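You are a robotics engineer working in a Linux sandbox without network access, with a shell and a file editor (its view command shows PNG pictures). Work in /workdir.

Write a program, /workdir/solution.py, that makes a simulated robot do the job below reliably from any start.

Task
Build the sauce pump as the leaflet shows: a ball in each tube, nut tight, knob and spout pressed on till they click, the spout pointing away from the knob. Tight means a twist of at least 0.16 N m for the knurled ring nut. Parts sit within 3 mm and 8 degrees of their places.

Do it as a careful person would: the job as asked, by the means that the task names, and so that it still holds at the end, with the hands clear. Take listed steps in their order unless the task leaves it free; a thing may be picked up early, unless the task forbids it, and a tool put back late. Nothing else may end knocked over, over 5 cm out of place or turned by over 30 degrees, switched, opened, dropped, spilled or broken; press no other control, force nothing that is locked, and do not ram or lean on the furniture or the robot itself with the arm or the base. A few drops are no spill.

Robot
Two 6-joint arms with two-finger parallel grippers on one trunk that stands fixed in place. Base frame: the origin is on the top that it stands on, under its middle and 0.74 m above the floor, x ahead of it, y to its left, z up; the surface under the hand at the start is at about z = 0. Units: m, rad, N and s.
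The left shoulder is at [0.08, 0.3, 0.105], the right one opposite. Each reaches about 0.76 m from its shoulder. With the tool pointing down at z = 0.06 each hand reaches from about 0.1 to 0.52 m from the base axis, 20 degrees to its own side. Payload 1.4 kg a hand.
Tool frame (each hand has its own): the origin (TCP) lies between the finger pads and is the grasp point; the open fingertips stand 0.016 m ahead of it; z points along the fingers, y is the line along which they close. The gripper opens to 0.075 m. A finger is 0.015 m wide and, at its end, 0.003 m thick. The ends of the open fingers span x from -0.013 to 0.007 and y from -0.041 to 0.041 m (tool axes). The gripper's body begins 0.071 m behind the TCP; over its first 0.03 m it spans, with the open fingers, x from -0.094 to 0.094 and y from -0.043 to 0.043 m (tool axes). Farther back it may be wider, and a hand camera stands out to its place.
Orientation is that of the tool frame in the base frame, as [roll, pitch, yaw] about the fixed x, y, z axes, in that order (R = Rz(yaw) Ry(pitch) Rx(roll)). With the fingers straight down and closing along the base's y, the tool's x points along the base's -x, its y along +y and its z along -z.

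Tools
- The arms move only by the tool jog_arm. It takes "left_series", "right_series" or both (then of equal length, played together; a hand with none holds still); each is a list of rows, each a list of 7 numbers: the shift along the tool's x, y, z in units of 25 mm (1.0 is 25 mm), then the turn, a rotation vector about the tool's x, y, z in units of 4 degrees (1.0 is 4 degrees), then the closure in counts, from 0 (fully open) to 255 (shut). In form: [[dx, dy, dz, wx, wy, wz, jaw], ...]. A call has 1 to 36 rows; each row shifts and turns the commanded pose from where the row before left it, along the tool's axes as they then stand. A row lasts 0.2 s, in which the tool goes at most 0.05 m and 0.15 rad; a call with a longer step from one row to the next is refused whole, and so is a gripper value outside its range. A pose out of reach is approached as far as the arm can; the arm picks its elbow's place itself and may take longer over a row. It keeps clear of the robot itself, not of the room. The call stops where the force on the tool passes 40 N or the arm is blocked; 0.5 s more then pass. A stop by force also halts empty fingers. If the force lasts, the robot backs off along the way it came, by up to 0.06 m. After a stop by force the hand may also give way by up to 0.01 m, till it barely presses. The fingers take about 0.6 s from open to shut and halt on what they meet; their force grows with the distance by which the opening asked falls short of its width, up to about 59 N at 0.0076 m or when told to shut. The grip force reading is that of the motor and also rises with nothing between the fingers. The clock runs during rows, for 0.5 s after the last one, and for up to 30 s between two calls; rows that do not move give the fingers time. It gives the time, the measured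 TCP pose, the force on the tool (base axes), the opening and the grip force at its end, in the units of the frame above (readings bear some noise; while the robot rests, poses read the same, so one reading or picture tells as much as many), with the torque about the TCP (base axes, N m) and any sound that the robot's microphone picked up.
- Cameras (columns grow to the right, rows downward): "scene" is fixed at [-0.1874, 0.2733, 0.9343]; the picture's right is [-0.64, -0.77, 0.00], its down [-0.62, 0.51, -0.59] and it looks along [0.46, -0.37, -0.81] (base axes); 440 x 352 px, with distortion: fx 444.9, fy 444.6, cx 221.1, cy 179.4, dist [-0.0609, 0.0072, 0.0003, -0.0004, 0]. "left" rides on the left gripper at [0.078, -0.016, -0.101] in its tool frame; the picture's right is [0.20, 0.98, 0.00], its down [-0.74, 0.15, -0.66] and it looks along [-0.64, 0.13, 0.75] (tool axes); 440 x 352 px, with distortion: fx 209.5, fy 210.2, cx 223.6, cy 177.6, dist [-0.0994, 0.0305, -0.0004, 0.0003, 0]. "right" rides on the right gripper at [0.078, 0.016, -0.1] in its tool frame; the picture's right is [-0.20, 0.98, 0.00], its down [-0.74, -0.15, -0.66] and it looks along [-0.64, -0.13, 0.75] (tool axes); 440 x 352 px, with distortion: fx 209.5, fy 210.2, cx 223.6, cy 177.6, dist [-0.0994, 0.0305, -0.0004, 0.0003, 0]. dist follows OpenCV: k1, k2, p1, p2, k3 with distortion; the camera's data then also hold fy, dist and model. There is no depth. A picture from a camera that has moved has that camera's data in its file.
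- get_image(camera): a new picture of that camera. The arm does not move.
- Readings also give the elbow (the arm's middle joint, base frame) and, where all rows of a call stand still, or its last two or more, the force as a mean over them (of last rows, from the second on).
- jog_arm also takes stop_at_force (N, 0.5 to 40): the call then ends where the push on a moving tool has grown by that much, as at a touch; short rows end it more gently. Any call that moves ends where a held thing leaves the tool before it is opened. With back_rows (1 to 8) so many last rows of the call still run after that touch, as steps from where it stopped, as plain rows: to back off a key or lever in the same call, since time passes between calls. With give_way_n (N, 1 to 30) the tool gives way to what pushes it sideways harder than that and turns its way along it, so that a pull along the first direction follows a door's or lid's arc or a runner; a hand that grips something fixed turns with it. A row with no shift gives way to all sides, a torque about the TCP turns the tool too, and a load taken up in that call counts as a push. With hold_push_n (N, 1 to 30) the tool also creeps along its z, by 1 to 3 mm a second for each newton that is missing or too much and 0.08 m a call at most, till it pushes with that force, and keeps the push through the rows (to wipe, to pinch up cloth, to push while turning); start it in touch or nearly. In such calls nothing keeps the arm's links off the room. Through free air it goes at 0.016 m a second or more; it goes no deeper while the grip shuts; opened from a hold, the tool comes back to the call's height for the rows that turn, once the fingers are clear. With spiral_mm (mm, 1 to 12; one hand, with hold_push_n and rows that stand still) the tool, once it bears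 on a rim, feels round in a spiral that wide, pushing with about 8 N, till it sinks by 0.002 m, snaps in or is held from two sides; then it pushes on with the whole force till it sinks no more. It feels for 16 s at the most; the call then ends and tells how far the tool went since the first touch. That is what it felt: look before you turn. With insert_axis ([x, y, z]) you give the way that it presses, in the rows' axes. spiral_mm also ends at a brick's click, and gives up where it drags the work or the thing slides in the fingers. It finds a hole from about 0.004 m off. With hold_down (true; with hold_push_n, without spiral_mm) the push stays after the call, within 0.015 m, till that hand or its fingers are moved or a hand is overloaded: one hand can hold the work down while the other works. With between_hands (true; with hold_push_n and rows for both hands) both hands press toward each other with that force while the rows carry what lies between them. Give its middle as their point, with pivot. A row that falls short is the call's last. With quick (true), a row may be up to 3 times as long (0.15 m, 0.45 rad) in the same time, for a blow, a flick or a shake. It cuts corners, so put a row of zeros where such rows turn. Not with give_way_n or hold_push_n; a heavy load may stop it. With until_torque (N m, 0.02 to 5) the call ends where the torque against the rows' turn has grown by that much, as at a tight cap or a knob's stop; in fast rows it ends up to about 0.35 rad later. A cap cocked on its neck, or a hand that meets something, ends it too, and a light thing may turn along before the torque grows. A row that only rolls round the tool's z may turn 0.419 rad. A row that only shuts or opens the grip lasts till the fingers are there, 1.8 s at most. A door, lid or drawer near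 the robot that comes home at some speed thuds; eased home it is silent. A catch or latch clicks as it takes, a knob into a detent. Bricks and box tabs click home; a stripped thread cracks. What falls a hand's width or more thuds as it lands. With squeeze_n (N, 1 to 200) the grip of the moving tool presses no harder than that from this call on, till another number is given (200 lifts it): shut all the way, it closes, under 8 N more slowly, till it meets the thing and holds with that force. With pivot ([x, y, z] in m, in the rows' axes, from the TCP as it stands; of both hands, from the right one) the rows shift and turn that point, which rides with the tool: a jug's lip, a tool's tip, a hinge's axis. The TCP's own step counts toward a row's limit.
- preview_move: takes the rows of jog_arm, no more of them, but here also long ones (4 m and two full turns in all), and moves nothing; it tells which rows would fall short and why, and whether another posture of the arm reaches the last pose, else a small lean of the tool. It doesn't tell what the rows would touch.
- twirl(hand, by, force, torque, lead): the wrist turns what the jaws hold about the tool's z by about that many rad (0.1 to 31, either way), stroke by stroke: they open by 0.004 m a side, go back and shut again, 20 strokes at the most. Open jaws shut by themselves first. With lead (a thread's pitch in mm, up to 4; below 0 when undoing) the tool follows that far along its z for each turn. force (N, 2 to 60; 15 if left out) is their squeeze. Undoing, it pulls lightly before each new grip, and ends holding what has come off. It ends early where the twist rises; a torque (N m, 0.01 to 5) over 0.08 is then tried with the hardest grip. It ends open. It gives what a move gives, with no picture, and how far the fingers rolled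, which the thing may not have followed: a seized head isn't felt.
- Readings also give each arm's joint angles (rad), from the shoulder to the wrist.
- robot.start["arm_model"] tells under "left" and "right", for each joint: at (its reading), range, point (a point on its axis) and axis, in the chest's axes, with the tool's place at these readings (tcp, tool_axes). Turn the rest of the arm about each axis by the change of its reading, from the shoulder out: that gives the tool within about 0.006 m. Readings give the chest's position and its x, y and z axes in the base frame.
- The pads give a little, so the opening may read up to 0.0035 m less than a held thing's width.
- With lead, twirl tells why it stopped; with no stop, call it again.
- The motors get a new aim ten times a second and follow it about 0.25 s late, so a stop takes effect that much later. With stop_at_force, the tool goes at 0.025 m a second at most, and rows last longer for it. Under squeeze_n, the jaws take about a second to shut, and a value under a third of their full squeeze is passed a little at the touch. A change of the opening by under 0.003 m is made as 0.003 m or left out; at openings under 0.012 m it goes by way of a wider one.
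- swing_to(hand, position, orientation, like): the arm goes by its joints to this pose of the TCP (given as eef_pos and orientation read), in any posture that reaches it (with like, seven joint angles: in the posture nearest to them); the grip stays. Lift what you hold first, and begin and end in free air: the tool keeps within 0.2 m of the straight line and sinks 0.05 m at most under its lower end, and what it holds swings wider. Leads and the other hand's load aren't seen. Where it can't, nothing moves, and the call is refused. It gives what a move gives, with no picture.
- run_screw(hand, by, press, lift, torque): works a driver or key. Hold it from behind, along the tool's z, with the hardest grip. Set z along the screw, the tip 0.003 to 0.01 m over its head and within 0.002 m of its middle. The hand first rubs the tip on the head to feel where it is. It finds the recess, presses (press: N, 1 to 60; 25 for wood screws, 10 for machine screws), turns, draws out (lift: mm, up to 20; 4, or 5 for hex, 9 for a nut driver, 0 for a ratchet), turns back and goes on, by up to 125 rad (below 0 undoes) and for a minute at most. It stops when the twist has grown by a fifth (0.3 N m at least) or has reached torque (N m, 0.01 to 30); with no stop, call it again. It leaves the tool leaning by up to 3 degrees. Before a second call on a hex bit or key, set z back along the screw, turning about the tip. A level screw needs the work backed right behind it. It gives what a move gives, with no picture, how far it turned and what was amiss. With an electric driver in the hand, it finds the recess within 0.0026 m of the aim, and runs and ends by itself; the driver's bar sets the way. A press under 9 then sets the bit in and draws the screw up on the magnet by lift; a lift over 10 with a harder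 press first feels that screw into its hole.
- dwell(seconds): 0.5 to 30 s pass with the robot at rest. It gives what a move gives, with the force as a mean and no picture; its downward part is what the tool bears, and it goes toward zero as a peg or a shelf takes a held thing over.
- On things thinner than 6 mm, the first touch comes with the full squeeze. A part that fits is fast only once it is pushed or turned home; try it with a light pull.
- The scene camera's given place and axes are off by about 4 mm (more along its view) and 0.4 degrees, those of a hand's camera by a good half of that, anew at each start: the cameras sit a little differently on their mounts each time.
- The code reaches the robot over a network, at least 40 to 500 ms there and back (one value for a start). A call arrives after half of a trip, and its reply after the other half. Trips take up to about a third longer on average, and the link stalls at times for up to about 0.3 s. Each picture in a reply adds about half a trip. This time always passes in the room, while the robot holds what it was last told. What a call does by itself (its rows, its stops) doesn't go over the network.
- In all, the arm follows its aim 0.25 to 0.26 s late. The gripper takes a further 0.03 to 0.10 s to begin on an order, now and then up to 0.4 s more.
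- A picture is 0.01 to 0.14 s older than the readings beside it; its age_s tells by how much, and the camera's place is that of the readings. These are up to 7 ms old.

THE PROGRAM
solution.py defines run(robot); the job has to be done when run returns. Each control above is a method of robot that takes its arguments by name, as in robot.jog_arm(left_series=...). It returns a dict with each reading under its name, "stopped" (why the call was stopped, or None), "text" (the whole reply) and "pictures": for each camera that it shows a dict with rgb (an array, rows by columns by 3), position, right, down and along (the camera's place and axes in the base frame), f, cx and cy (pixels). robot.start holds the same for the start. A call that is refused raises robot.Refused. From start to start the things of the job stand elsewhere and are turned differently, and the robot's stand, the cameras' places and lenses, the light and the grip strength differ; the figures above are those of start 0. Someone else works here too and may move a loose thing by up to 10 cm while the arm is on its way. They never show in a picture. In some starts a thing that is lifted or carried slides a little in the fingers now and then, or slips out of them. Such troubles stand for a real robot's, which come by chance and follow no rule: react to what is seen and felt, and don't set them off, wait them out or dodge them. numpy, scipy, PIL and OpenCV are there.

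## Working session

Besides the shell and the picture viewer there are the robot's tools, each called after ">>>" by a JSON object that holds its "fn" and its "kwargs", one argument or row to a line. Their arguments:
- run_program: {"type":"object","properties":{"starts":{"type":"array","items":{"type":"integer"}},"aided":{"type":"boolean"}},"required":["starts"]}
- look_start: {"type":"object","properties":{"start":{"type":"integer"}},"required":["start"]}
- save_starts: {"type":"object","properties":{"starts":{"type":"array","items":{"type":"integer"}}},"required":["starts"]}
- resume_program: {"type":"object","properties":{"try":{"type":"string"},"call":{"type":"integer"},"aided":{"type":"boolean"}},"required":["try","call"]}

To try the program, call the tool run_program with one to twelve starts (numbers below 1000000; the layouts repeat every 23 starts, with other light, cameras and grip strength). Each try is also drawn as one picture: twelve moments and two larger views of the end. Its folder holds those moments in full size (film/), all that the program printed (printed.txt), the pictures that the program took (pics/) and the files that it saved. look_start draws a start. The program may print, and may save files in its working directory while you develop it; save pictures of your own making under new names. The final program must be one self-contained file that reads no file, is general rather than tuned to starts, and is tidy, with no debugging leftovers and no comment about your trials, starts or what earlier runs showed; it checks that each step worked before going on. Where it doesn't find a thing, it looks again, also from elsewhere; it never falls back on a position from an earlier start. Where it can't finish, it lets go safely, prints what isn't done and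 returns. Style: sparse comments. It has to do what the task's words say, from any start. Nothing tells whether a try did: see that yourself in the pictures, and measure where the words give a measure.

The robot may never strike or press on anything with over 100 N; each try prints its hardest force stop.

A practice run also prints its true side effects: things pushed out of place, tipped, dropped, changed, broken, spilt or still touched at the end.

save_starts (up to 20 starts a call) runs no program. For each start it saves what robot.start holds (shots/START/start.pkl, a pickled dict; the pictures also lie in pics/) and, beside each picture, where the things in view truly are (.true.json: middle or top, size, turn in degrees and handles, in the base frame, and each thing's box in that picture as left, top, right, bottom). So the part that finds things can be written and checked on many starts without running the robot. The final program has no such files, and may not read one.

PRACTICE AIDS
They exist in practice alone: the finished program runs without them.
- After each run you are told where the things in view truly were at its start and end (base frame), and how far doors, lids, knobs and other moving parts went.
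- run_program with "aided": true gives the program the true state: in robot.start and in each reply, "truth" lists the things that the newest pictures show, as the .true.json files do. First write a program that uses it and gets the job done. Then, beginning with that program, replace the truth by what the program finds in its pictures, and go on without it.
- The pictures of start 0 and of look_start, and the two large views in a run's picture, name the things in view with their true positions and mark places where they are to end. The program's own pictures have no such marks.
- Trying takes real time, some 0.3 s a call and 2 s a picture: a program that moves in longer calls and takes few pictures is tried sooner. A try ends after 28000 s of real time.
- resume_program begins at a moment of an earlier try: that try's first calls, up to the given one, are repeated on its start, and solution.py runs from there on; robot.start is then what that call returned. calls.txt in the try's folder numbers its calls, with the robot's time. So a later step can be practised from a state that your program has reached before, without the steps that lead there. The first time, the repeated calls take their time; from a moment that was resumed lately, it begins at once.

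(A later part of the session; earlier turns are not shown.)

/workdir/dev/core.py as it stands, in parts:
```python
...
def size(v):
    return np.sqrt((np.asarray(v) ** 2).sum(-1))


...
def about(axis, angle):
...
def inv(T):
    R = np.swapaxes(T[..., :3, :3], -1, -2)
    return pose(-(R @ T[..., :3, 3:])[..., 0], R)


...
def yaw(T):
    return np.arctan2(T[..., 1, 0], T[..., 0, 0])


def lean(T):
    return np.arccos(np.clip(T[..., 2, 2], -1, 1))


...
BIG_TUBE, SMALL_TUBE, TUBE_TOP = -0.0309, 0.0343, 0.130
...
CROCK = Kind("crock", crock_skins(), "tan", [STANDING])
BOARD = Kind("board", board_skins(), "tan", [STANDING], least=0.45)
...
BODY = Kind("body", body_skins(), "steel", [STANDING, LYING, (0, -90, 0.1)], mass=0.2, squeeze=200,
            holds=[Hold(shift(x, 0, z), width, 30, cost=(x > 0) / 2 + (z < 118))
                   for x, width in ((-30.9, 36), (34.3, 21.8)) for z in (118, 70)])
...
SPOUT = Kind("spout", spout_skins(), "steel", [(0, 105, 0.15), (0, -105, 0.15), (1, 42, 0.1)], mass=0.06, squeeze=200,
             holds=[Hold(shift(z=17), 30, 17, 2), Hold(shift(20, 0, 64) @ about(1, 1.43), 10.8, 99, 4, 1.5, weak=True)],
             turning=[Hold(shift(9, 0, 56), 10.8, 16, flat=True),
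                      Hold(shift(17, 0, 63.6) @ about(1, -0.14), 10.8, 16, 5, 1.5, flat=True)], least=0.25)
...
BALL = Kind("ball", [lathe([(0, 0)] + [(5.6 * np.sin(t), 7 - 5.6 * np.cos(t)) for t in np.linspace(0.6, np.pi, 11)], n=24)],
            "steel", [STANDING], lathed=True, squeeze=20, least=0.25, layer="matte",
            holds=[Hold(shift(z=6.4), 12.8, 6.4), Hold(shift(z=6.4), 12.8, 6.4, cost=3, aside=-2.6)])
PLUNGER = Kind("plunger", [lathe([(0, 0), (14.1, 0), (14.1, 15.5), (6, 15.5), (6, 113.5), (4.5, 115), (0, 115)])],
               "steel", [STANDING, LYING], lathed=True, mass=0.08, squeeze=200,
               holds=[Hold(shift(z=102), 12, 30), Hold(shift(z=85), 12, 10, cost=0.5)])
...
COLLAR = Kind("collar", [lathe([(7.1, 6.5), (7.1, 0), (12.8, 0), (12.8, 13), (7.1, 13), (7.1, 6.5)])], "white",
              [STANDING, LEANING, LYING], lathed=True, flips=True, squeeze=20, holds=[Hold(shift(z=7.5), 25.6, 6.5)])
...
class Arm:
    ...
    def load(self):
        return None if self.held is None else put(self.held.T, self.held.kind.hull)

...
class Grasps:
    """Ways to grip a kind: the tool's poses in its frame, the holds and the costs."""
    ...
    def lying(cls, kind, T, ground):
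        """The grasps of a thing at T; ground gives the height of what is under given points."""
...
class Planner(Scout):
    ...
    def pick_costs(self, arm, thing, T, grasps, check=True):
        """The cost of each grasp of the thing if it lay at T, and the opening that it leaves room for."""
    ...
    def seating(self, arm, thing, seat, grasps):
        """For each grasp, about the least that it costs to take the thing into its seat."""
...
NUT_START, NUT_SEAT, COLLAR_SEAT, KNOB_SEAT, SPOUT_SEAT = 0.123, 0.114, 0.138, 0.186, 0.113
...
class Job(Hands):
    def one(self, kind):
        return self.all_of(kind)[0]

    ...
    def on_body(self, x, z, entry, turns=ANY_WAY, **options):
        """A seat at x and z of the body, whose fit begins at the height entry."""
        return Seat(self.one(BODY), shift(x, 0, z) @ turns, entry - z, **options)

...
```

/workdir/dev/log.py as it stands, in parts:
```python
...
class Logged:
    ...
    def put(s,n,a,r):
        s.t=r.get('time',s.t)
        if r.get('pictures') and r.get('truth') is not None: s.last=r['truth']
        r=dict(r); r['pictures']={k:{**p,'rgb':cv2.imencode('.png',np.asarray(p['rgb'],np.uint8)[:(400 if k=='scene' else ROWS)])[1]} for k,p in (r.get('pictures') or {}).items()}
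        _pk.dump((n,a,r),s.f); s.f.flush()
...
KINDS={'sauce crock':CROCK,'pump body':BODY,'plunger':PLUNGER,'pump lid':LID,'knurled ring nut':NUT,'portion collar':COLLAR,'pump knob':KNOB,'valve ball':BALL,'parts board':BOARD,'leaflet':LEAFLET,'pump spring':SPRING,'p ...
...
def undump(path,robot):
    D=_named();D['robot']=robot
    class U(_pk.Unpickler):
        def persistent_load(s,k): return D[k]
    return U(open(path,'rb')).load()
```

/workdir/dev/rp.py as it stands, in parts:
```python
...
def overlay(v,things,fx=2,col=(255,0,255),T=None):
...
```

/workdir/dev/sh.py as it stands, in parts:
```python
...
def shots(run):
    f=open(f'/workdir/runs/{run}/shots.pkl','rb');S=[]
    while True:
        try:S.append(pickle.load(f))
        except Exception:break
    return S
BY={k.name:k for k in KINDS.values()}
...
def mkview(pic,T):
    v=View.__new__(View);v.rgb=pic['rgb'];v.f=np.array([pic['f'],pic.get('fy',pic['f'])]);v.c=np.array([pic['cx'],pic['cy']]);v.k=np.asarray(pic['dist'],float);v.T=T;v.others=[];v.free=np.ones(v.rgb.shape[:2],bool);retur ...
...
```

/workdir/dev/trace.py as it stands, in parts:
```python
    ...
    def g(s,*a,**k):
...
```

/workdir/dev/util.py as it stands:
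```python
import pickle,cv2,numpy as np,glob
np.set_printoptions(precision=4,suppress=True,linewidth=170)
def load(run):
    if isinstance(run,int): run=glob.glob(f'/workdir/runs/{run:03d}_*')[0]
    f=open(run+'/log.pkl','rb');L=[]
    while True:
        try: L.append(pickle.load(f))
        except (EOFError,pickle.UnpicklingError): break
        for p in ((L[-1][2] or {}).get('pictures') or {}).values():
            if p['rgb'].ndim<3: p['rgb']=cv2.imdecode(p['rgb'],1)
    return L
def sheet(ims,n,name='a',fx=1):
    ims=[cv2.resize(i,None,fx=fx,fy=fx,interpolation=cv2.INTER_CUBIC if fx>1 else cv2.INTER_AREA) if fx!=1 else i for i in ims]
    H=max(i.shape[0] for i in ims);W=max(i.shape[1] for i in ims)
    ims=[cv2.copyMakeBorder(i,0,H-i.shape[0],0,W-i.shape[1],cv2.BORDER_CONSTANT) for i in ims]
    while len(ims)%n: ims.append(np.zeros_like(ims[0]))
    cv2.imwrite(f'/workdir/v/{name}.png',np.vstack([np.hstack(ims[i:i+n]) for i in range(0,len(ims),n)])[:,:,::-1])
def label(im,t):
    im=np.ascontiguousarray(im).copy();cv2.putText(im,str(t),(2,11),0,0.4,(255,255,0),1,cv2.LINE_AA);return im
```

```bash
cd /workdir; cat dev/lg.sh; sed -n '/STEP 10/,$p' runs/024_start3/dev.txt | cut -c1-190 | head -90
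```

```text
#!/bin/bash
# lg.sh run [from-pattern] [width]
awk -v p="${2:-STEP 1}" '$0~p{f=1} f' /workdir/runs/$1/dev.txt | sed -E 's/ +/ /g; s/ = None//; s/\[ /[/g; s/ \]/]/g' | cut -d' ' -f2,5- | cut -c1-${3:-150}
 551 1154.7 110.1  ==== STEP 10 second collar
 551 1154.7 110.9  plan collar seat = (right T[ 5.7  3.3 18.1]l158y30 . 0.046 seat 5) T[ 5.7  3.3 18.1]l158y30
 551 1154.7 110.9  > pick right collar T[ 5.7  3.3 18.1]l158y30 . 0.046
 553 1163.4 111.8   look right collar = True  boar+78 coll+78/0.2mm P0
 555 1169.3 111.8   reach T[ 464.9 -422.4   48.9]l157y102 0.002 = None miss [-0.7  0.  -0.6] bias [  2.  -4.  10. -12.  -6.   1.]
 556 1169.3 111.9   look right collar = True  boar+68 coll+53/0.5mm P0
 560 1179.8 111.9   reach T[ 466.8 -430.7   28.7]l157y102 0.001 = None miss [ 0.3 -0.8 -1. ] bias [  4.  -8.  31. -24.  -7.   2.]
 561 1179.8 112.0   look right collar = True  boar+78 coll+49/0.3mm P0
 562 1182.8 112.0   set_jaw 0 20 = None w 22.9
 564 1184.5 112.1   look right collar = True  boar+83 coll+65/0.2mm P0 held T[ 0.7 -0.1 19.7]l156y32
 564 1184.5 112.2  plan collar seat = (right T[ 6.4  3.6 18.3]l156y30 . 0.000 seat 5) T[ 6.4  3.6 18.3]l156y30
 564 1184.5 112.2  > lower right seat 5
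 566 1191.9 112.8   look right collar = True  leaf+93 boar+69 knob+60 lid+59 body+51 plun+46 nut+58 coll+53 coll+69/0.1mm P56 held T[ 0.8 -0.1 19.8]l156y32
 570 1202.3 113.0   reach T[ 326.1 -119.6  229.5]l156y-144 0.001 = None miss [0.8 0.8 0.5] bias [  3. -16.  19. -13.  -3.   2.]
 571 1202.3 113.1   look right collar = True  leaf+94 boar+71 knob+60 lid+58 body+52 nut+61 coll+53 coll+69/0.1mm P56 held T[ 0.9 -0.1 19.7]l156y32
 575 1212.7 113.2   reach T[ 326.2 -119.5  229.5]l155y-144 0.001 = None miss [-0.1  0.2  1.5] bias [  8. -12.  17. -14.   2.   9.]
 576 1212.7 113.3   look right collar = True  leaf+93 boar+70 knob+61 lid+59 body+50 nut+58 coll+45 coll+66/0.0mm P54 held T[ 0.9 -0.1 19.8]l156y32
 580 1223.1 113.3   reach T[ 326.2 -119.5  229.5]l155y-144 0.001 = None miss [-0.4 -1.2  0.5] bias [  4. -14.  13. -11.  -0.   7.]
 581 1223.1 113.4   look right collar = True  leaf+94 boar+70 knob+60 lid+57 body+55 nut+59 coll+52 coll+68/0.0mm P54 held T[ 0.9 -0.1 19.7]l156y32
 581 1223.1 113.5   > sink right seat 5 0.036 0.003
 581 1223.1 113.5    height right seat 5 = 0.047
 582 1225.5 113.5    height right seat 5 = 0.041
 584 1230.9 113.5    wiggle right T[ 326.2 -119.6  221.6]l155y-144 0.002 0 0 2 = None
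 584 1230.9 113.5    height right seat 5 = 0.036
 584 1230.9 113.5   sink right seat 5 0.036 0.003 = True
 584 1230.9 113.5   > sink right seat 5 0 0.006
 584 1230.9 113.5    height right seat 5 = 0.036
 585 1233.0 113.5    height right seat 5 = 0.023
 586 1235.1 113.5    height right seat 5 = 0.009
 587 1237.2 113.5    height right seat 5 = 0.002
 587 1237.2 113.5   sink right seat 5 0 0.006 = True
 587 1237.2 113.5  > release right 0.036
 588 1238.7 113.5   set_jaw 0.036 = None w 35.8
 590 1240.6 113.7  look right collar = True  leaf+93 boar+69 croc+67 knob+60 lid+52 body+51 plun+52 nut+52 coll+38 coll+36/1.7mm P50
 590 1240.6 113.8  REFIT collar 0.36>0.51 [ -1.5  -1.2 -21.    3.2  -2.3   0. ]
 590 1240.6 113.8  TROUBLE the collar is not in its place
 590 1240.6 115.7  plan collar seat = (right T[ 8.   2.1 17.9]l150y15 . 0.046 seat 3) T[ 8.   2.1 17.9]l150y15
 590 1240.6 115.7  > pick right collar T[ 8.   2.1 17.9]l150y15 . 0.046
 592 1245.0 115.9   look right collar = False  leaf+92 boar+65 croc+31 knob+56 lid+67 body+50 plun+49 nut+54 coll-10 coll-13/1.0mm P58
 592 1245.0 116.0  !! pick the collar has moved
 592 1245.0 116.0  TROUBLE the collar has moved
 593 1246.5 116.0  > look_over collar T[ 330.5 -117.   138.7]l4y-174
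 595 1250.3 116.3   look right collar = True  leaf+93 boar+64 croc+35 knob+57 lid+63 nut+50 coll-11 spou+46 coll+72/3.4mm P49
 595 1250.3 116.3  look_over collar T[ 330.5 -117.   138.7]l4y-174 = True
 595 1250.3 118.0  plan collar seat = (right T[ 0.   6.5 18.1]l158y90 . 0.033 seat 3) T[ 0.   6.5 18.1]l158y90
 595 1250.3 118.0  > pick right collar T[ 0.   6.5 18.1]l158y90 . 0.033
 597 1260.5 118.5   look right collar = True  leaf+89 croc+52 lid+41 plun+44 nut+55 coll+45/0.9mm P43
 597 1260.5 118.5   REFIT collar 0.45>0.55 [ 0.2 -0.8 -0.   0.2  0.   0. ]
 599 1266.3 118.5   reach T[ 332.6 -133.4  173. ]l155y-83 0.002 = None miss [-0.8 -0.6 -1.4] bias [  3.  -7.  10. -14.  -4.   3.]
 600 1266.3 118.6   look right collar = True  leaf+92 croc+52 lid+38 plun+34 nut+59 coll+33/0.1mm P41
 602 1271.8 118.6   !! reach the right hand meets something
 602 1271.8 118.6  TROUBLE the right hand meets something
 603 1273.5 121.0  plan collar seat = (right T[ 3.9 -2.3 19.4]l150y150 . 0.046 seat 12) T[ 3.9 -2.3 19.4]l150y150
 603 1273.5 121.0  > pick right collar T[ 3.9 -2.3 19.4]l150y150 . 0.046
 605 1280.6 121.5   look right collar = True  leaf+90 boar+69 lid+75 plun+41 nut+68 coll+36 spou+56 coll+64/1.5mm P64
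 605 1280.6 121.5   REFIT collar 0.64>0.74 [ 0.   0.4  0.  -0.  -0.  -0. ]
 608 1288.8 121.6   reach T[ 316.9 -110.9  172.8]l149y-26 0.002 = None miss [0.8 1.7 0.5] bias [ 9. -6.  5. -3.  2.  9.]
 609 1288.8 121.7   look right collar = True  leaf+90 boar+70 lid+82 plun+43 nut+72 coll+34 spou+58 coll+63/0.1mm P68
 613 1299.4 121.7   reach T[ 327.8 -114.4  153.9]l149y-26 0.001 = None miss [-1.3  2.  -3.6] bias [  7.   4.  13. -20. -36.   9.]
 614 1299.4 121.8   look right collar = True  leaf+94 boar+69 lid+48 nut+67 coll+65/0.1mm P47
 617 1307.2 121.8   !! reach the right hand meets something
 617 1307.2 121.8  TROUBLE the right hand meets something
 618 1309.1 123.6  plan collar seat = (right T[ 5.9  5.9 17.9]l150y45 . 0.046 seat 1) T[ 5.9  5.9 17.9]l150y45
 618 1309.1 123.6  > pick right collar T[ 5.9  5.9 17.9]l150y45 . 0.046
 620 1317.5 124.1   look right collar = None  leaf+94 croc+54 knob+58 lid+36 body+40 plun+47 nut+53 coll-12  P40
 620 1317.5 124.1  !! pick the collar has moved
 620 1317.5 124.1  TROUBLE the collar has moved
 621 1319.0 124.1  > look_over collar T[ 332.7 -115.1  134.6]l4y-174
 623 1323.2 124.4   look right collar = True  leaf+93 boar+61 croc+34 knob+60 lid+47 body+59 nut+48 coll+37 spou+44 coll+85/0.2mm P44
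 623 1323.2 124.4  look_over collar T[ 332.7 -115.1  134.6]l4y-174 = True
 623 1323.2 126.1  plan collar seat = (right T[ 6.3 -1.7 18.1]l158y-15 . 0.033 seat 6) T[ 6.3 -1.7 18.1]l158y-15
 623 1323.2 126.1  > pick right collar T[ 6.3 -1.7 18.1]l158y-15 . 0.033
 625 1328.4 126.5   look right collar = None  leaf+87 boar+61 croc+53 knob+61 lid+49 body+51 plun+48 nut+42 spou+42  P46
 625 1328.4 126.5  !! pick the collar has moved
 625 1328.4 126.5  TROUBLE the collar has moved
 626 1330.0 126.5  > look_over collar T[ 332.8 -115.2  134.5]l4y-174
 628 1332.4 126.8   look right collar = True  leaf+94 boar+66 lid+49 body+60 nut+43 coll+35 spou+46 coll+88/0.1mm P44
 628 1332.4 126.8  look_over collar T[ 332.8 -115.2  134.5]l4y-174 = True
 628 1332.4 128.5  plan collar seat = (right T[ 6.3 -1.7 18.1]l158y-15 . 0.033 seat 10) T[ 6.3 -1.7 18.1]l158y-15
 628 1332.4 128.5  > pick right collar T[ 6.3 -1.7 18.1]l158y-15 . 0.033
 630 1336.8 128.7   look right collar = None  leaf+90 boar+60 croc+53 knob+61 lid+50 body+50 plun+43 nut+46 spou+47  P47
 632 1342.6 128.8   reach T[ 316.3 -114.6  172.2]l155y170 0.002 = None miss [-0.9 -0.1 -1.7] bias [ 4. -6.  1. -2. -1.  2.]
 633 1342.6 128.9   look right collar = None  leaf+94 boar+60 croc+54 knob+71 lid+49 body+42 plun+43 nut+58 spou+42  P47
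 636 1350.7 128.9   !! reach the right hand meets something
 636 1350.7 128.9  TROUBLE the right hand meets something
 637 1352.4 130.6  plan collar seat = (right T[ 1.2  4.4 19.4]l150y-105 . 0.046 seat 5) T[ 1.2  4.4 19.4]l150y-105
 637 1352.4 130.6  > pick right collar T[ 1.2  4.4 19.4]l150y-105 . 0.046
 639 1360.4 131.0   look right collar = None  leaf+79 boar+53 knob+47 lid+63 body+62 plun+34 nut+74 coll+34  P60
 639 1360.4 131.1  !! pick the collar has moved
 639 1360.4 131.1  TROUBLE the collar has moved
```

```bash
cd /workdir; for s in 3 4 5 6 8 9 11 12; do echo "== $s"; grep -E "STEP|TROUBLE|TEXT" runs/024_start$s/dev.txt | awk '{ if ($4=="====") printf "%s@%d ",$6,$2; else {printf "\n   "; $3=""; print} }' | cut -c1-200; echo; done
```

```text
== 3
0@0 1@149 2@259 
   101 276.6  TROUBLE the crock has moved

   126 327.8  TEXT None ['heard: thud']
3@334 
   132 342.8  TROUBLE the knob has moved

   156 393.8  TEXT None ['heard: thud']
4@401 5@504 6@576 
   246 583.6  TROUBLE the lid has moved
7@666 8@752 9@1080 10@1154 
   590 1240.6  TROUBLE the collar is not in its place

   592 1245.0  TROUBLE the collar has moved

   602 1271.8  TROUBLE the right hand meets something

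   617 1307.2  TROUBLE the right hand meets something

   620 1317.5  TROUBLE the collar has moved

   625 1328.4  TROUBLE the collar has moved

   636 1350.7  TROUBLE the right hand meets something

   639 1360.4  TROUBLE the collar has moved

== 4
0@0 1@119 2@205 
   98 236.2  TEXT None ['heard: thud']
3@243 
   121 281.7  TEXT None ['heard: thud']
4@289 5@334 6@411 7@508 8@594 9@834 10@900 11@957 
   500 974.4  TROUBLE the board has moved
12@1044 
   555 1073.5  TEXT None ['heard: snap']
13@1078 
   558 1078.4  TROUBLE no hand can take the spout to its place

   558 1078.4  TROUBLE no hand can take the spout to its place

   558 1078.4  TROUBLE no hand can take the spout to its place

   558 1078.4  TROUBLE no hand can take the spout to its place

   558 1078.4  TROUBLE no hand can take the spout to its place

   558 1078.4  TROUBLE no hand can take the spout to its place

   558 1078.4  TROUBLE no hand can take the spout to its place

   558 1078.4  TROUBLE no hand can take the spout to its place

== 5
0@0 1@90 2@225 3@291 
   136 355.9  TEXT None ['heard: thud']
4@364 
   144 376.5  TROUBLE the collar has moved
5@582 6@690 7@869 8@983 9@1381 10@1701 11@1807 12@1892 
   811 1912.5  TEXT None ['heard: snap']
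13@1918 14@2098 
   921 2181.2  TEXT None ['heard: snap']
15@2192 

== 6
0@0 1@91 
   46 136.3  TROUBLE the crock has moved
2@225 
   127 301.1  TEXT None ['heard: thud']
3@307 
   152 350.5  TEXT None ['heard: thud']
4@357 5@425 6@499 
   236 528.1  TROUBLE the left hand meets something

   240 539.0  TROUBLE the lid is not quite where it was
7@612 8@705 9@1001 
   523 1037.9  TROUBLE the spout has moved
10@1124 11@1209 12@1269 
   654 1300.0  TEXT None ['heard: snap']
13@1304 
   661 1315.8  TROUBLE the spout has moved

   680 1348.9  TROUBLE the right hand meets something

   693 1374.5  TROUBLE the right hand meets something
14@1540 
   788 1580.0  TEXT None ['heard: snap']
15@1592 

== 8
0@0 1@136 
   52 154.7  TROUBLE the body has moved
2@223 
   113 272.4  TEXT None ['heard: thud']
3@278 
   141 335.8  TEXT None ['heard: thud']
4@340 5@451 6@525 
   238 537.8  TROUBLE the lid has moved
7@695 8@779 9@1045 10@1099 11@1178 12@1257 
   636 1279.8  TEXT None ['heard: snap']
13@1284 14@1348 
   703 1422.2  TEXT None ['heard: snap']
15@1431 

== 9
0@0 1@164 2@255 3@358 
   143 427.3  TEXT None ['heard: thud']
4@434 5@682 6@746 7@902 8@983 9@1351 10@1437 11@1509 12@1566 
   638 1598.1  TEXT None ['heard: snap']
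13@1604 14@1664 
   694 1745.8  TEXT None ['heard: snap']
15@1757 

== 11
0@0 1@105 
   56 175.6  TROUBLE the ball has moved
2@252 3@307 
   143 382.2  TROUBLE the knob has moved

   161 430.0  TEXT None ['heard: thud']
4@436 5@537 6@687 7@818 8@915 9@1250 10@1319 11@1402 12@1450 
   613 1473.0  TEXT None ['heard: snap']
13@1479 
   667 1591.5  TROUBLE the spout has moved
14@1814 
   782 1895.3  TEXT None ['heard: snap']
15@1903 

== 12
0@0 1@124 2@200 
   107 257.3  TEXT None ['heard: thud']
3@262 
   119 284.1  TROUBLE the knob has moved

   144 331.6  TEXT None ['heard: thud']
4@337 5@406 6@479 7@545 8@615 9@860 10@939 11@1002 12@1074 
   565 1091.2  TEXT None ['heard: snap']
13@1096 
   570 1101.9  TROUBLE the spout has moved

   596 1152.3  TROUBLE the right hand meets something

   641 1245.4  TROUBLE the right arm finds no free way
14@1450 
   751 1519.6  TEXT None ['heard: snap']
15@1526 
```

```bash
cd /workdir; cat dev/sh.py dev/tr.py; dev/py - <<'E'
from rp import *
j=undump('/workdir/runs/024_start4/trouble558.pkl',None)
for t in j.things: print(t.kind.name,t.T[:3,3].round(3),np.degrees([yaw(t.T),lean(t.T)]).round())
t=j.one(SPOUT);print(t.T.round(3));g=Grasps.lying(SPOUT,t.T,j.ground);print(len(g.T),g.weak.sum())
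turns = np.radians(np.arange(-130, 131, 10))
seat = j.on_body(SMALL_TUBE, SPOUT_SEAT + 0.001, TUBE_TOP, about(2, turns), cost=0.3 * abs(turns))
for a in j.arms:
    c,o=j.pick_costs(a,t,t.T,g);c0,_=j.pick_costs(a,t,t.T,g,False);s=j.seating(a,t,seat,g);print(a.name,np.isfinite(c).sum(),np.isfinite(c0).sum(),c.min(),np.isfinite(s).sum(),(c+s).min())
print(put(inv(j.one(BOARD).T),put(t.T,np.array([[0,0,0],[0,0,.03],[0,0,.06],[.057,0,.069],[.075,0,.043]]))))
E
```

```text
"""sh.py run n1 n2 ... : overlay of believed things on the pictures at those calls (last fit); -z crop zoom"""
from rp import *
import sys
def shots(run):
    f=open(f'/workdir/runs/{run}/shots.pkl','rb');S=[]
    while True:
        try:S.append(pickle.load(f))
        except Exception:break
    return S
BY={k.name:k for k in KINDS.values()}
class A0: pass
def mkview(pic,T):
    v=View.__new__(View);v.rgb=pic['rgb'];v.f=np.array([pic['f'],pic.get('fy',pic['f'])]);v.c=np.array([pic['cx'],pic['cy']]);v.k=np.asarray(pic['dist'],float);v.T=T;v.others=[];v.free=np.ones(v.rgb.shape[:2],bool);return v
if __name__=='__main__':
    a=sys.argv[1:];opt={x[1]:x[2:] for x in a if x[0]=='-'};a=[x for x in a if x[0]!='-']
    run=a[0];L=load('/workdir/runs/'+run);S=shots(run);ims=[]
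    fx=float(opt.get('x',1.5));box=[int(x) for x in opt['c'].split(',')] if 'c' in opt else None
    for n in map(int,a[1:]):
        pic=list(L[n][2]['pictures'].values())[0]
        s=[s for s in S if s[0]==n]
        if s and 'r' not in opt:
            s=s[0 if 'f' in opt else -1];v=mkview(pic,s[1]);im=overlay(v,[(BY[k].shape,T) for k,T in s[2]],fx)
        else: im=cv2.resize(pic['rgb'],None,fx=fx,fy=fx,interpolation=cv2.INTER_CUBIC)
        if box: im=im[int(box[1]*fx):int(box[3]*fx),int(box[0]*fx):int(box[2]*fx)]
        ims.append(label(im,n))
    sheet(ims,int(opt.get('n',2)))
"""tr.py run n0 n1 names: truth per call when it changes"""
from sh import *
import sys
L=load('/workdir/runs/'+sys.argv[1]);n0,n1=int(sys.argv[2]),int(sys.argv[3]);names=sys.argv[4].split(',');last=None
for n,(f,a,r) in enumerate(L):
    if n0<=n<=n1 and r and r.get('truth'):
        s=' | '.join(f"{KINDS[o['name']].name[:5]} {o['centre'][0]*1000:.0f},{o['centre'][1]*1000:.0f},{o['foot_top_z'][0]*1000:.0f} y{o['yaw']:.0f} t{o['tilt']:.0f}" for o in r['truth'] if o['name'] in KINDS and KINDS[o['name']].name in names)
        if s!=last: print(n,f[:3],s)
        last=s
leaflet [ 0.638 -0.026  0.   ] [-75.   0.]
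board [ 0.433 -0.394 -0.001] [-84.   0.]
crock [ 0.338 -0.091  0.   ] [-94.   0.]
knob [ 0.335 -0.123  0.192] [-109.    0.]
lid [ 0.339 -0.091  0.11 ] [85.  0.]
body [ 0.338 -0.091  0.008] [86.  0.]
plunger [ 0.336 -0.121  0.091] [116.   1.]
nut [ 0.335 -0.122  0.121] [71.  1.]
collar [ 0.335 -0.122  0.146] [-4.  1.]
collar [ 0.335 -0.122  0.158] [-19.   0.]
spout [ 0.52  -0.387  0.012] [-173.   89.]
[[-0.993  0.04  -0.114  0.52 ]
 [-0.114 -0.011  0.993 -0.387]
 [ 0.038  0.999  0.016  0.012]
 [ 0.     0.     0.     1.   ]]
20 10
left 0 0 inf 4 inf
right 0 9 inf 4 inf
[[ 0.001  0.087  0.012]
 [-0.029  0.086  0.013]
 [-0.059  0.086  0.013]
 [-0.067  0.029  0.016]
 [-0.041  0.011  0.016]]
```

```bash
cd /workdir; cat src/80_find.py
```

```text
# ---------------------------------------------------------------- finding things

CELLS = grid(np.arange(-0.1, 0.95, 0.02), np.arange(-0.9, 0.9, 0.02), [0])
PROP = Shape([block((-215, -96, 0), (215, 110, 5)), block((-215, 50, 255), (215, 60, 265))], step=10)
FIXTURES = [(Shape([skin], step=8), np.eye(4)) for skin in (
    lathe([(72, 0), (72, 20)]), lathe([(34, 0), (34, 300)], -20),
    *(block((20, y - 104, 0), (100, y + 104, 14)) for y in (-300, 300)),
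    *(lathe([(45, 0), (45, 120)], 60, y) for y in (-300, 300)))]


def tint(view, table, colour):
    """How well each pixel has the colour, judged against the table's."""
    if colour == "steel":
        return view.matte / np.float32(255)
    red, light, blue = np.moveaxis(chroma(cv2.GaussianBlur(view.rgb, (0, 0), 0.8)) - table, -1, 0)

    def near(r, b):
        return np.exp(-((red - r) ** 2 + (blue - b) ** 2) / 0.009)

    if colour == "red":
        return np.clip((red - 0.5) / 0.3, 0, 1)
    return near(*TAN) if colour == "tan" else near(0.11, 0.15) * np.clip((light + 0.2) / 0.3, 0, 1)


class Clues:
    """The edges and colours of a view that no known thing explains."""

    def __init__(self, view, kind, things, table):
        self.view, self.kind = view, kind
        taken, back = np.uint8(~view.free), inv(view.T)
        known = [(t.kind.shape, t.where()) for t in things if t.kind is not BOARD or kind is CROCK]
        for shape, T in view.others + FIXTURES + known + [(PROP, t.T) for t in things if t.kind is LEAFLET]:
            view.cover(taken, put(back @ T, shape.P), 3)
        rims = np.zeros_like(taken)
        for T in (t.T for t in things if t.kind is BOARD):
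            uv = view.project(put(T, BOARD.shape.P[view.visible_edges(BOARD.shape, T, [])]))
            for spot in np.round(uv[view.sees(uv)]).astype(int).tolist():
                cv2.circle(rims, spot, 2, 1, -1)
        self.open = np.float32(taken == 0)
        self.tint = np.float32(tint(view, table, kind.colour) * self.open)
        self.field = np.float32(view.edge_field(kind.shape.layer) * (self.open * (rims == 0))[..., None])

    def spots(self, heights):
        """Points at some of these heights that lie on the edges of coloured patches."""
        weights = (size(self.field) ** 2 * cv2.dilate(self.tint, np.ones((3, 3))) ** 2).ravel().astype(float) + 1e-12
        heights = heights[:int(5 * weights.sum()) + 1]
        pixel = RANDOM.choice(len(weights), len(heights), p=weights / weights.sum())
        rays = self.view.rays(np.c_[pixel % self.open.shape[1], pixel // self.open.shape[1]])
        far = (heights - self.view.T[2, 3]) / rays[:, 2]
        return (self.view.T[:3, 3] + rays * far[:, None])[(far > 0) & (far < 0.45 + 4 * self.kind.shape.radius)]

    def vote(self, P):
        uv = self.view.project(P)
        return pick(cv2.dilate(self.tint, np.ones((3, 3))) - 0.4 * self.open, uv)[:, 0] * self.view.sees(uv)

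    def worth(self, T):
        """How much the view can tell of the kind at the poses T."""
        middle = put(inv(self.view.T) @ T, self.kind.shape.middle)
        inside = (abs(self.view.lens(middle) - [220, 125]) < [220, 125] + 200 * self.kind.shape.radius / size(middle)[:, None])
        return inside.all(1) * np.minimum((0.27 + 2 * self.kind.shape.radius) / size(middle), 1.15) ** 2

    def rate(self, T, blur, points=48):
        """Over the samples of each pose: the share that shows, and the sums of edge and of colour found."""
        kind, M = self.kind, inv(self.view.T) @ T
        directions, index = np.unique(((inv(M)[:, :3, 3] - kind.shape.middle) @ DIRECTIONS.T).argmax(1), return_inverse=True)
        samples = np.array([kind.aspect(d)[:, :points] for d in directions])[index]
        edge, ahead, face, halo = np.moveaxis(self.view.lens(put(np.float32(M)[:, None], samples)), 1, 0)
        along = size(ahead - edge)
        along /= along.sum(1, keepdims=True) + 1e-9
        field = cv2.GaussianBlur(self.field, (0, 0), blur) * max(blur, 1.3)
        found = np.clip(-(pick(field, edge) * doubled(unit(ahead - edge))).sum(2), -0.5, 1)
        shown = pick(self.open, edge)[..., 0] * along
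        smooth = cv2.GaussianBlur(self.tint - 0.5 * self.open, (0, 0), blur / 2)
        colour = (pick(smooth, face) - 0.6 * (pick(smooth, halo) + 0.5 * pick(self.open, halo))).mean((1, 2))
        return shown.sum(1), (found * along).sum(1), colour


def merit(clues, T, blur, points=48):
    total, weight = np.zeros(len(T)), np.full(len(T), 0.5)
    for clue in clues:
        worth = clue.worth(T)
        i = np.flatnonzero(worth > 0.15)
        if len(i):
            shown, edge, colour = clue.rate(T[i], blur, points)
            total[i] += worth[i] * (edge - 0.25 * shown + 0.9 * colour)
            weight[i] += worth[i] * shown
    return total / np.sqrt(weight * (weight + 2))


def distinct(T, score, keep, apart, each):
    """The best poses, with at most so many of them in any one cell."""
    order = np.argsort(-score)[:40 * keep]
    cell = np.round(T[order, :2, 3] / apart) @ [1, 1000]
    rank = np.tril(cell[:, None] == cell).sum(1)
    return order[rank <= each][:keep]


class Scout(Room):
    """Looks for the things."""

    def __init__(self, robot):
        super().__init__(robot)
        self.views, self.table, self.rim = [], {}, None

    def on_table(self, P):
        far = np.min([size(P[..., :2] - [0.06, 0.3 * arm.side]) for arm in self.arms], 0)
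        inside = (P[..., :2] @ self.rim[:, :2].T + self.rim[:, 2]).max(-1) < -0.01
        for leaflet in self.all_of(LEAFLET):
            inside &= (self.before_wall(P) > 0.175) | (abs((P - leaflet.T[:3, 3]) @ leaflet.T[:3, 0]) > 0.24)
        return inside & (far > 0.08) & (size(P[..., :2]) > 0.075) & (P[..., 0] > 0.02) & (self.before_wall(P) > 0.08)

    def note_table(self):
        """Learns the table's colour in each camera, and from that how far the table goes."""
        middle = (abs(CELLS[:, :2] - [0.3, 0]) < [0.2, 0.45]).all(1)
        seen = [(v, v.sees(v.project(CELLS)) & (size(CELLS - v.T[:3, 3]) < 0.9), chroma(pick(v.rgb, v.project(CELLS))))
                for v in self.views]
        for arm in {v.arm for v in self.views}:
            self.table[arm] = np.median(np.vstack([c[ok & middle] for v, ok, c in seen if v.arm is arm]), 0)
        votes = sum(ok * np.where(size((c - self.table[v.arm])[:, ::2]) < 0.07, 1, -1) for v, ok, c in seen)
        top = cv2.morphologyEx(np.uint8(votes > 0).reshape(len(np.unique(CELLS[:, 0])), -1), cv2.MORPH_OPEN, np.ones((3, 3)))
        self.rim = ConvexHull(CELLS[(top.ravel() > 0) | middle, :2]).equations

    def part_from_ground(self, views):
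        for board in self.all_of(BOARD):
            for view in views:
                view.part_from_ground(self.table[view.arm], board.T)

    def hunt(self, kind, views, skip, near, count, finest):
        """The likeliest poses of a kind in the views, best first, each with its merit."""
        known = [t for t in self.things if t is not skip and not t.missed_in]
        clues = [Clues(view, kind, known, self.table[view.arm]) for view in views]
        boards = [t.T for t in known if t.kind is BOARD]
        taken = cKDTree(np.vstack([POLE[:1, :2]] + [put(t.where(), t.kind.points)[:, :2] for t in known if t.kind is not BOARD]))
        odds = np.array([0.5] + [0.5 / (len(kind.rests) - 1)] * (len(kind.rests) - 1) if len(kind.rests) > 1 else [1])

        def grounded(T, lift):
            near_board = sum((abs(put(inv(B), put(T, kind.shape.middle))[:, :2]) < [0.135, 0.08]).all(1) for B in boards)
            lift = np.clip(lift, 0, 0.016 * near_board * (kind.shape.radius < 0.07))
            T[:, 2, 3] += lift - put(T, kind.corners)[..., 2].min(1) * (kind is not LEAFLET) - T[:, 2, 3] * (kind is LEAFLET)
            return T, lift

        def allowed(T):
            middle = put(T, kind.shape.middle)
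            for crock in (t.T for t in known if t.kind is CROCK):
                middle[(abs(put(inv(crock), middle)[:, :2]) < [0.072, 0.047]).all(1)] = 0
            for board in boards * (kind is BALL):
                middle[(size(put(inv(board), middle)[:, None, :2] * 1000 - PEGS[:, :2]) < PEGS[:, 2] + 4).any(1)] = 0
            good = self.on_table(middle) & (taken.query(middle[:, :2], distance_upper_bound=0.01)[0] > 0.0055 * kind.lathed)
            return good & (near is None or size(middle[:, :2] - near[0][:2]) < near[1])

        rest = RANDOM.choice(len(odds), count, p=odds)
        T = about(2, RANDOM.uniform(0, 2 * np.pi, count)) @ kind.rests[rest]
        T = nudge(T, RANDOM.normal(size=(count, 6)) * kind.wobble[rest, None] * [0, 0, 0, 1, 1, 0])
        T[:, 2, 3] = -put(T, kind.corners)[..., 2].min(1)
        P = put(T, RANDOM.choice(kind.shape.P, (count, 1)))[:, 0]
        spots = np.vstack([clue.spots(P[:, 2] + 0.01 * RANDOM.integers(2, size=count) * bool(boards)) for clue in clues])
        spots = spots[self.on_table(spots) & (near is None or size(spots[:, :2] - near[0][:2]) < near[1] + kind.shape.radius)]
        votes = np.maximum(sum(clue.vote(spots) for clue in clues), 0) ** 2 if len(spots) else np.zeros(1)
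        if not votes.any():
            return []
        spots, order = RANDOM.choice(spots, count, p=votes / votes.sum()), np.argsort(P[:, 2])
        i = order[np.searchsorted(P[order, 2], spots[:, 2] - RANDOM.uniform(0, 0.01, count)).clip(0, count - 1)]
        i = np.where(RANDOM.random(count) < 0.3, np.arange(count), i)
        (T, lift), rest = grounded(shift(*(spots - P[i])[:, :2].T) @ T[i], RANDOM.choice([0, 0.01], count)), rest[i]
        coarsest = float(np.clip(kind.shape.radius * 70, 1.3, 7))
        for stage, keep in enumerate((150, 80, 50, 30, 20, 5)):
            blur = coarsest * (finest / coarsest) ** (stage / 5)
            score = merit(clues, T, blur, 24 if stage == 0 else 48) - 10 * ~allowed(T)
            best = distinct(T, score, keep, 0.03, max(keep // 6, 1))
            if keep == 5:
                return [(score[i], T[i], kind.wobble[rest[i]]) for i in best]
            i = np.r_[best, RANDOM.choice(best, 1000)]
            step = RANDOM.normal(size=(len(i), 6)) * blur * 0.0016 * RANDOM.uniform(0.3, 1, (len(i), 1))
            step[:len(best)] = 0
            step[:, 3:] /= kind.shape.radius * 0.7
            step[:, 3:5] *= kind.wobble[rest[i], None] > 0
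            centre = shift(*kind.shape.middle)
            (T, lift), rest = grounded(nudge(T[i] @ centre, step) @ inv(centre), lift[i] + step[:, 2]), rest[i]

    def confirm(self, kind, T, wobble, views, skip=None, spread=0.0):
        """Fits a pose that the hunt gave. Returns the share of the outline found, its length, and the fitted pose."""
        others = [(t.kind.shape, t.where()) for t in self.things if t is not skip and not t.missed_in]
        hull = put(T, kind.hull)
        views = sorted(views, key=lambda v: -v.sees(v.project(hull)).mean() / size(hull.mean(0) - v.T[:3, 3]) ** 2)[:5]
        turn = 0.003 / kind.shape.radius
        spans = np.r_[[0.003 + spread / 4] * 3, [turn * (wobble > 0) + 0.001 + spread] * 2, turn + spread]
        own = doubt(T, spans, hull.mean(0))
        camera = [doubt(T, np.repeat([0.0007, 0.002], 3), v.T[:3, 3]) for v in views]
        S = np.kron(np.ones((len(views),) * 2), own) + block_diag(*camera)
        x, _, _, support, length, _ = fit([(v, kind.shape, T, others) for v in views], S)
        return support @ length / (length.sum() + 1e-9), length.sum(), nudge(T, length @ x / (length.sum() + 1e-9))

    def best_guess(self, kind, views, skip=None, near=None, spread=0.0, count=8000):
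        """Merit, share of the outline found, pose and wobble of the best find."""
        finds = [(0.0, 0.0, None, 0.0)]
        for score, T, wobble in self.hunt(kind, views, skip, near, count, 3 if spread else 1.2)[:3]:
            support, length, fitted = self.confirm(kind, T, wobble, views, skip, spread)
            if score > 0.02 and length > 30:
                finds.append((score, support, T if spread else fitted, wobble))
        return max(finds, key=lambda find: find[0] + find[1])

    def rest(self, thing, T, across):
        """Takes a thing to lie on the table or the board, at about T."""
        kind = thing.kind
        if size(T[:3, 3] - thing.T[:3, 3]) > 0.01:
            thing.blind_spots = []
        if kind.lathed and kind.flips and T[2, 2] < 0:
            T = T @ about(0, np.pi) @ shift(z=-2 * kind.shape.middle[2])
        turn = 0.0 if kind.lathed else across / kind.shape.radius
        if lean(T) < 0.12:
            T = shift(T[0, 3], T[1, 3], 0.01 * (T[2, 3] > 0.005)) @ about(2, yaw(T))
            spans = resting(across, turn) if kind.shape.radius > 0.035 else [across, across, 0.001, 0.01, 0.01, 0]
            self.reset(thing, T, spans)
        else:
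            self.reset(thing, T, np.repeat([across, across / kind.shape.radius], 3), put(T, kind.shape.middle))

    def look(self, arm, focus=None):
        """Takes a picture and measures all that shows in it. Tells whether the thing in focus is there."""
        view = self.photograph(arm)
        self.part_from_ground([view])
        if arm.held is not None:
            self.loosen([arm.held], [0.0003, 0.0001, 0.0003, 0.005, 0.01, 0.005], np.zeros(3))
        apart = [t for t in self.things if t is focus or t.hand is not None]
        seen = self.observe(view, [t for t in self.things if t not in apart])
        for thing in apart:
            seen.update(self.observe(view, [thing]))
        for board in self.all_of(BOARD):
            share, length = self.share(view, [board])
            if share < BOARD.least and length > 300 and self.refit(view, [board], resting(0.004, 0.04)):
                seen[board] = True
        verdicts = {t: there for t, there in seen.items() if t.hand is None and t.kind is not LEAFLET and t not in self.built}
        share, length = self.share(view, self.pump())
        if length > 200 and any(t in seen for t in self.built):
            verdicts[self.built[0]] = share > 0.22
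        for thing, there in verdicts.items():
            if there:
                thing.missed_in = None
            else:
                thing.miss(view)
        self.views = self.views[-39:] + [view]
        return seen.get(focus)

    def pump(self):
        """The crock and all that rides in it."""
        return [thing for thing in self.built if thing.hand is None]

    def coverage(self, view, cameras, cells):
        """How well cameras like that of the view, at these poses, show the cells."""
        Q, eye = put(inv(cameras), cells), cameras[..., None, :3, 3]
        good = view.sees(view.lens(Q)) * np.minimum(0.27 / np.maximum(Q[..., 2], 0.01), 1) ** 2
        for crock in self.all_of(CROCK):
            for z in (0.03, 0.07, CROCK_TOP):
                P = put(inv(crock.T), cells + (eye - cells) * z / eye[..., 2:])
                good = good * ((abs(P[..., :2]) > [0.08, 0.055]).any(-1) | (cells[:, 2] > 0.1))
        return good * np.minimum(unit(eye - cells)[..., 2] / 0.75, 1) ** 2

    def look_at(self, cells, need, near=0.24, far=0.4, arms=None, focus=None):
        """Moves to where the cells show best, as weighted by their need, and looks."""
        options = []
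        for arm in arms or [a for a in self.arms if a.usable]:
            q, cameras = self.outlooks(arm, cells[RANDOM.choice(len(cells), 300, p=need / need.sum())], near, far, 8000)
            high = np.flatnonzero(arm.frames(q)[3][:, 2, 3] > TALLEST + 0.04)[:300]
            gain = self.coverage(arm.first_view, cameras[high], cells) @ need
            gain *= 1 if arm.held is None else 0.01 / max(arm.held.kind.shape.radius, 0.02)
            gain *= (1 if arm.parked else 1.3) / (1 + 0.4 * size((q[high] - arm.q) * SWEEP))
            order = np.argsort(-gain)
            i = self.first_clear(arm, q[high[order]], 0.02, TALLEST)
            if i is not None:
                options.append((gain[order[i]], arm, q[high[order[i]]]))
        if not options:
            raise Trouble("no camera gets a view")
        _, arm, q = max(options, key=lambda option: option[0])
        self.park(self.other(arm))
        self.travel(arm, q)
        return self.look(arm, focus)

    def look_over(self, thing, T):
        """Looks from a new side at the place of a thing at T."""
        corners, radius = put(T, thing.kind.corners), thing.kind.shape.radius
        return self.look_at(corners, np.ones(len(corners)), 0.2 + radius, 0.3 + radius, focus=thing)

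    def explore(self, views, near=None, arms=None):
        """Looks at what the views have shown least of."""
        cells = CELLS[self.on_table(CELLS) & (self.before_wall(CELLS) > 0.15)]
        reach = np.min([size(cells[:, :2] - [0.06, 0.3 * a.side]) for a in arms or self.arms], 0)
        need = np.where((reach < 0.58) & (abs(cells[:, 1] + 0.12) < 0.54) & (cells[:, 0] > 0.07), 1, 0.05)
        if near is not None:
            need = np.exp(-(size(cells[:, :2] - near[0][:2]) / near[1]) ** 2)
        for view in views:
            need = need * (1 - 0.6 * self.coverage(view, view.T, cells))
        most = np.argsort(-need)[:600]
        self.look_at(cells[most], need[most] + 1e-9, arms=arms)

    def locate(self, thing, since, near=None, tries=12):
        """Finds a loose thing in the views from the given one on, with more of them till it is sure."""
        kind, eyed = thing.kind, []
        for attempt in range(tries):
            views = self.views[self.views.index(since) if since in self.views else 0:]
            score, support, T, _ = self.best_guess(kind, views, thing, near, count=5000 if kind.lathed else 10000)
            sureness = score + support - kind.least
            looks = sum(T is not None and size(put(T, kind.shape.middle) - P) < 0.008 for P in eyed)
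            if support > kind.least + 0.03 and sureness > (0.42, 0.33, 0.25)[min(looks, 2)] + 0.15 * (kind is BALL):
                self.rest(thing, T, 0.003)
                thing.missed_in = None
                if kind in (LID, BOARD):
                    self.turn_about(thing, views)
                return
            with contextlib.suppress(Trouble):
                if sureness > 0.1 and looks < 3 and attempt % 4 < 3:
                    eyed.append(put(T, kind.shape.middle))
                    self.look_over(thing, T)
                else:
                    self.explore(views, near)
            if near is not None and attempt > 2:
                near = near[0], near[1] * 1.3
        raise Trouble(f"the {kind.name} is not to be found")

    def landmark(self, kind, views):
        """Finds a large thing in a single view, for which the arm need not be calibrated."""
        def amount(view):
            below = view.rays(grid(np.arange(2, ROWS, 5), np.arange(2, 440, 5))[:, ::-1])[:, 2] < -0.3
            return Clues(view, kind, self.things, self.table[view.arm]).tint[2::5, 2::5].ravel() @ below

        finds = [self.best_guess(kind, [view], spread=0.04, count=5000) for view in sorted(views, key=amount)[-7:]]
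        finds = [(score * support ** 2, T) for score, support, T, _ in finds if score > 0.1 and support > 0.45]
        if finds:
            weights, T = (np.array(part) for part in zip(*finds))
            apart = size(T[:, None, :2, 3] - T[:, :2, 3]) + 0.2 * abs(np.sin(yaw(T)[:, None] - yaw(T)))
            self.add(kind, T[(np.exp(-(apart / 0.05) ** 2) @ weights).argmax()], resting(0.025, 0.08))
        return bool(finds)

    def agreement(self, thing, T, views):
        """How many pixels of the outline the views would confirm if the thing lay at T, less those they would not."""
        others, total = [(t.kind.shape, t.where()) for t in self.things if t is not thing], 0.0
        for view in views:
            _, offset, weight, length = view.evidence(thing.kind.shape, T, view.visible_edges(thing.kind.shape, T, others), 2)
            total += weight @ np.exp(-(offset / 1.5) ** 2) - 0.2 * length
        return total

    def turn_about(self, thing, views):
        """Settles which way round a nearly symmetric thing lies. Tells whether it had to be turned."""
        turned = thing.T @ about(2, np.pi)
        wrong = self.agreement(thing, turned, views) > self.agreement(thing, thing.T, views)
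        if wrong:
            thing.T = turned
        return wrong

    def look_round(self, arm):
        for heading, tilt in ((0, 0.8), (0.6, 0.8), (1.1, 0.6)):
            q = self.stance(arm, heading, tilt)
            if self.first_clear(arm, q[None], 0.02, TALLEST) is not None:
                with contextlib.suppress(Trouble):
                    self.travel(arm, q)
                    self.views.append(self.photograph(arm))
                    if arm.first_view is None:
                        arm.first_view, arm.usable = self.views[-1], True
                        self.sight_fingers(arm.first_view)
        self.note_table()

    def survey(self):
        left, right = self.arms
        for arm in self.arms:
            self.park(arm)
        self.things, self.views = [], []
        self.unlearn()
        self.look_round(left)
        self.landmark(LEAFLET, self.views)
        self.park(left)
        self.look_round(right)
        for arm, count in ((right, 8), (left, 4)):
            for _ in range(count * arm.usable):
                with contextlib.suppress(Trouble):
                    self.explore(self.views, arms=[arm])
        self.note_table()
        self.chart()

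    def chart(self):
        for kind in (BOARD, LEAFLET):
            if not self.all_of(kind) and not self.landmark(kind, self.views):
                raise Trouble(f"the {kind.name} is not to be found")
        self.calibrate(self.views)
        self.part_from_ground(self.views)
        for kind in (CROCK, KNOB, LID):
            score, support, T, _ = self.best_guess(kind, self.views)
            if score > 0.3 and support > kind.least:
                self.rest(self.add(kind, T, resting(0)), T, 0.003)
        for _ in range(2):
            self.calibrate(self.views)
            if not any([self.turn_about(t, self.views) for t in self.things if t.kind in (BOARD, LID)]):
                break
        self.note_table()
        self.part_from_ground(self.views)
        self.things = self.things[:2]
        for kind in (CROCK, KNOB, LID, BODY, PLUNGER, NUT, COLLAR, COLLAR, SPOUT, SPRING, BALL, BALL):
            self.locate(self.add(kind, shift(z=-1), resting(0)), None)
            if kind in (LID, NUT):
                self.review(self.views)
```

```bash
cd /workdir; cat > dev/mv.py <<'E'
"""mv.py run..: jumps of the true places of loose things"""
from sh import *
import sys
for run in sys.argv[1:]:
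    L=load('/workdir/runs/'+run);pos={};out=[]
    for n,(f,a,r) in enumerate(L):
        if r and r.get('pictures') and r.get('truth'):
            for o in r['truth']:
                k=KINDS.get(o['name'])
                if k in(None,BALL,COLLAR): continue
                c=np.array(o['centre']);p=pos.get(k)
                if p is not None and size(c-p[1])>.006 and max(c[2],p[1][2])<{CROCK:.06,BODY:.066,PLUNGER:.06}.get(k,.037) and abs(c[2]-p[1][2])<.012: out.append(f"{k.name}@{p[0]}-{n}:{size(c-p[1])*1000:.0f}")
                pos[k]=n,c
    print(run,*out)
E
dev/py mv.py 024_start{3,4,5,6,8,9,11,12}; for x in "3 101" "3 132" "3 246" "4 500" "5 144" "6 523" "6 661" "8 238" "11 56" "11 143" "11 667" "12 119" "12 570"; do set -- $x; echo "-- $x"; grep -E "^ *$2 .*look" runs/024_start$1/dev.txt | tail -1| cut -c19-170; awk -v n=$2 '$1>n && /look_over.*=|best_guess|locate/{print;c++} c>=1{exit}' runs/024_start$1/dev.txt | cut -c19-150; done
```

```text
024_start3 lid@243-246:78
024_start4
024_start5 lid@299-304:6
024_start6 lid@234-240:14 spout@722-727:9
024_start8 lid@235-238:61 lid@238-242:25
024_start9
024_start11
024_start12
-- 3 101
  look right ball = True  boar+49 croc-5 coll+70 ball+68/0.3mm P5
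 look_over crock T[321.7 -85.7  -0.4]l0y-69 = True
-- 3 132
  look right ball = True  leaf+88 boar+52 croc+57 knob-14 coll+74 spou+28 spri+41 ball+32/0.8mm P55
 > locate knob . (. 0.130)
-- 3 246
  look left lid = False  leaf+95 lid-4/0.1mm P0
 look_over lid T[388.5 267.6  -0.3]l0y-149 = False
-- 4 500
  look right knob = True  boar-16 spou+34 knob+50/0.8mm P0
 look_over board T[ 432.6 -394.    -0.5]l0y-85 = True
-- 5 144
  look right spring = True  boar+61 plun+60 coll-11 spri+57/1.1mm P21
 look_over collar T[ 283.5 -335.4    0.1]l26y-129 = True
-- 6 523
  look right collar = True  leaf+83 boar+48 knob+55 spou-12 coll+75/0.1mm P0
 look_over spout T[ 370.8 -403.3   15.9]l102y-65 = True
-- 6 661
  look right spout = None  boar+65  P0
 look_over spout T[ 371.3 -403.    16. ]l102y-65 = True
-- 8 238
  look left lid = False   lid-4/1.2mm P0
 look_over lid T[355.5 326.1  -0.3]l0y26 = False
-- 11 56
  look right body = True  leaf+89 croc+38 lid+35 ball-2 body+34/0.4mm P38
 look_over ball T[ 200.9 -122.6   -0.1]l0y-175 = True
-- 11 143
  look right ball = None  leaf+91 boar+54 croc+58 knob-15 body+45 plun+46  P51 held T[-0.8  0.  19.7]l165y-90
 look_over knob T[ 292.7 -280.5    0.3]l0y-71 = True
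-- 11 667
  look right spout = None  boar+54  P0
 > locate spout . (. 0.130)
-- 12 119
  look right ball = True  boar+47 croc+38 knob-11 ball+58/0.2mm P38
 > locate knob . (. 0.130)
-- 12 570
  look right spout = None  leaf+88 boar+73  P0
 look_over spout T[ 581.3 -402.4   17.6]l102y-60 = True
```

```bash
cd /workdir; cat > dev/ms.py <<'E'
"""ms.py run:n run:n .. overlays from several runs"""
from sh import *
import sys,functools
a=sys.argv[1:];opt={x[1]:x[2:] for x in a if x[0]=='-'};a=[x for x in a if x[0]!='-'];ims=[];fx=float(opt.get('x',1.2))
ld=functools.cache(lambda r:(load('/workdir/runs/'+r),shots(r)))
for x in a:
    run,n=x.split(':');n=int(n);L,S=ld(run if '_' in run else opt['p']+'_start'+run)
    while not (L[n][2] and L[n][2].get('pictures')): n-=1
    pic=list(L[n][2]['pictures'].values())[0];s=[s for s in S if s[0]==n]
    if s and 'r' not in opt:
        s=s[0 if 'f' in opt else -1];im=overlay(mkview(pic,s[1]),[(BY[k].shape,T) for k,T in s[2]],fx)
    else: im=cv2.resize(pic['rgb'],None,fx=fx,fy=fx,interpolation=cv2.INTER_CUBIC)
    ims.append(label(im,f'{run}:{n}'))
sheet(ims,int(opt.get('n',3)))
E
dev/py ms.py -p024 3:101 3:132 11:143 12:119 11:56 5:144
```

```text
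(no output)
```

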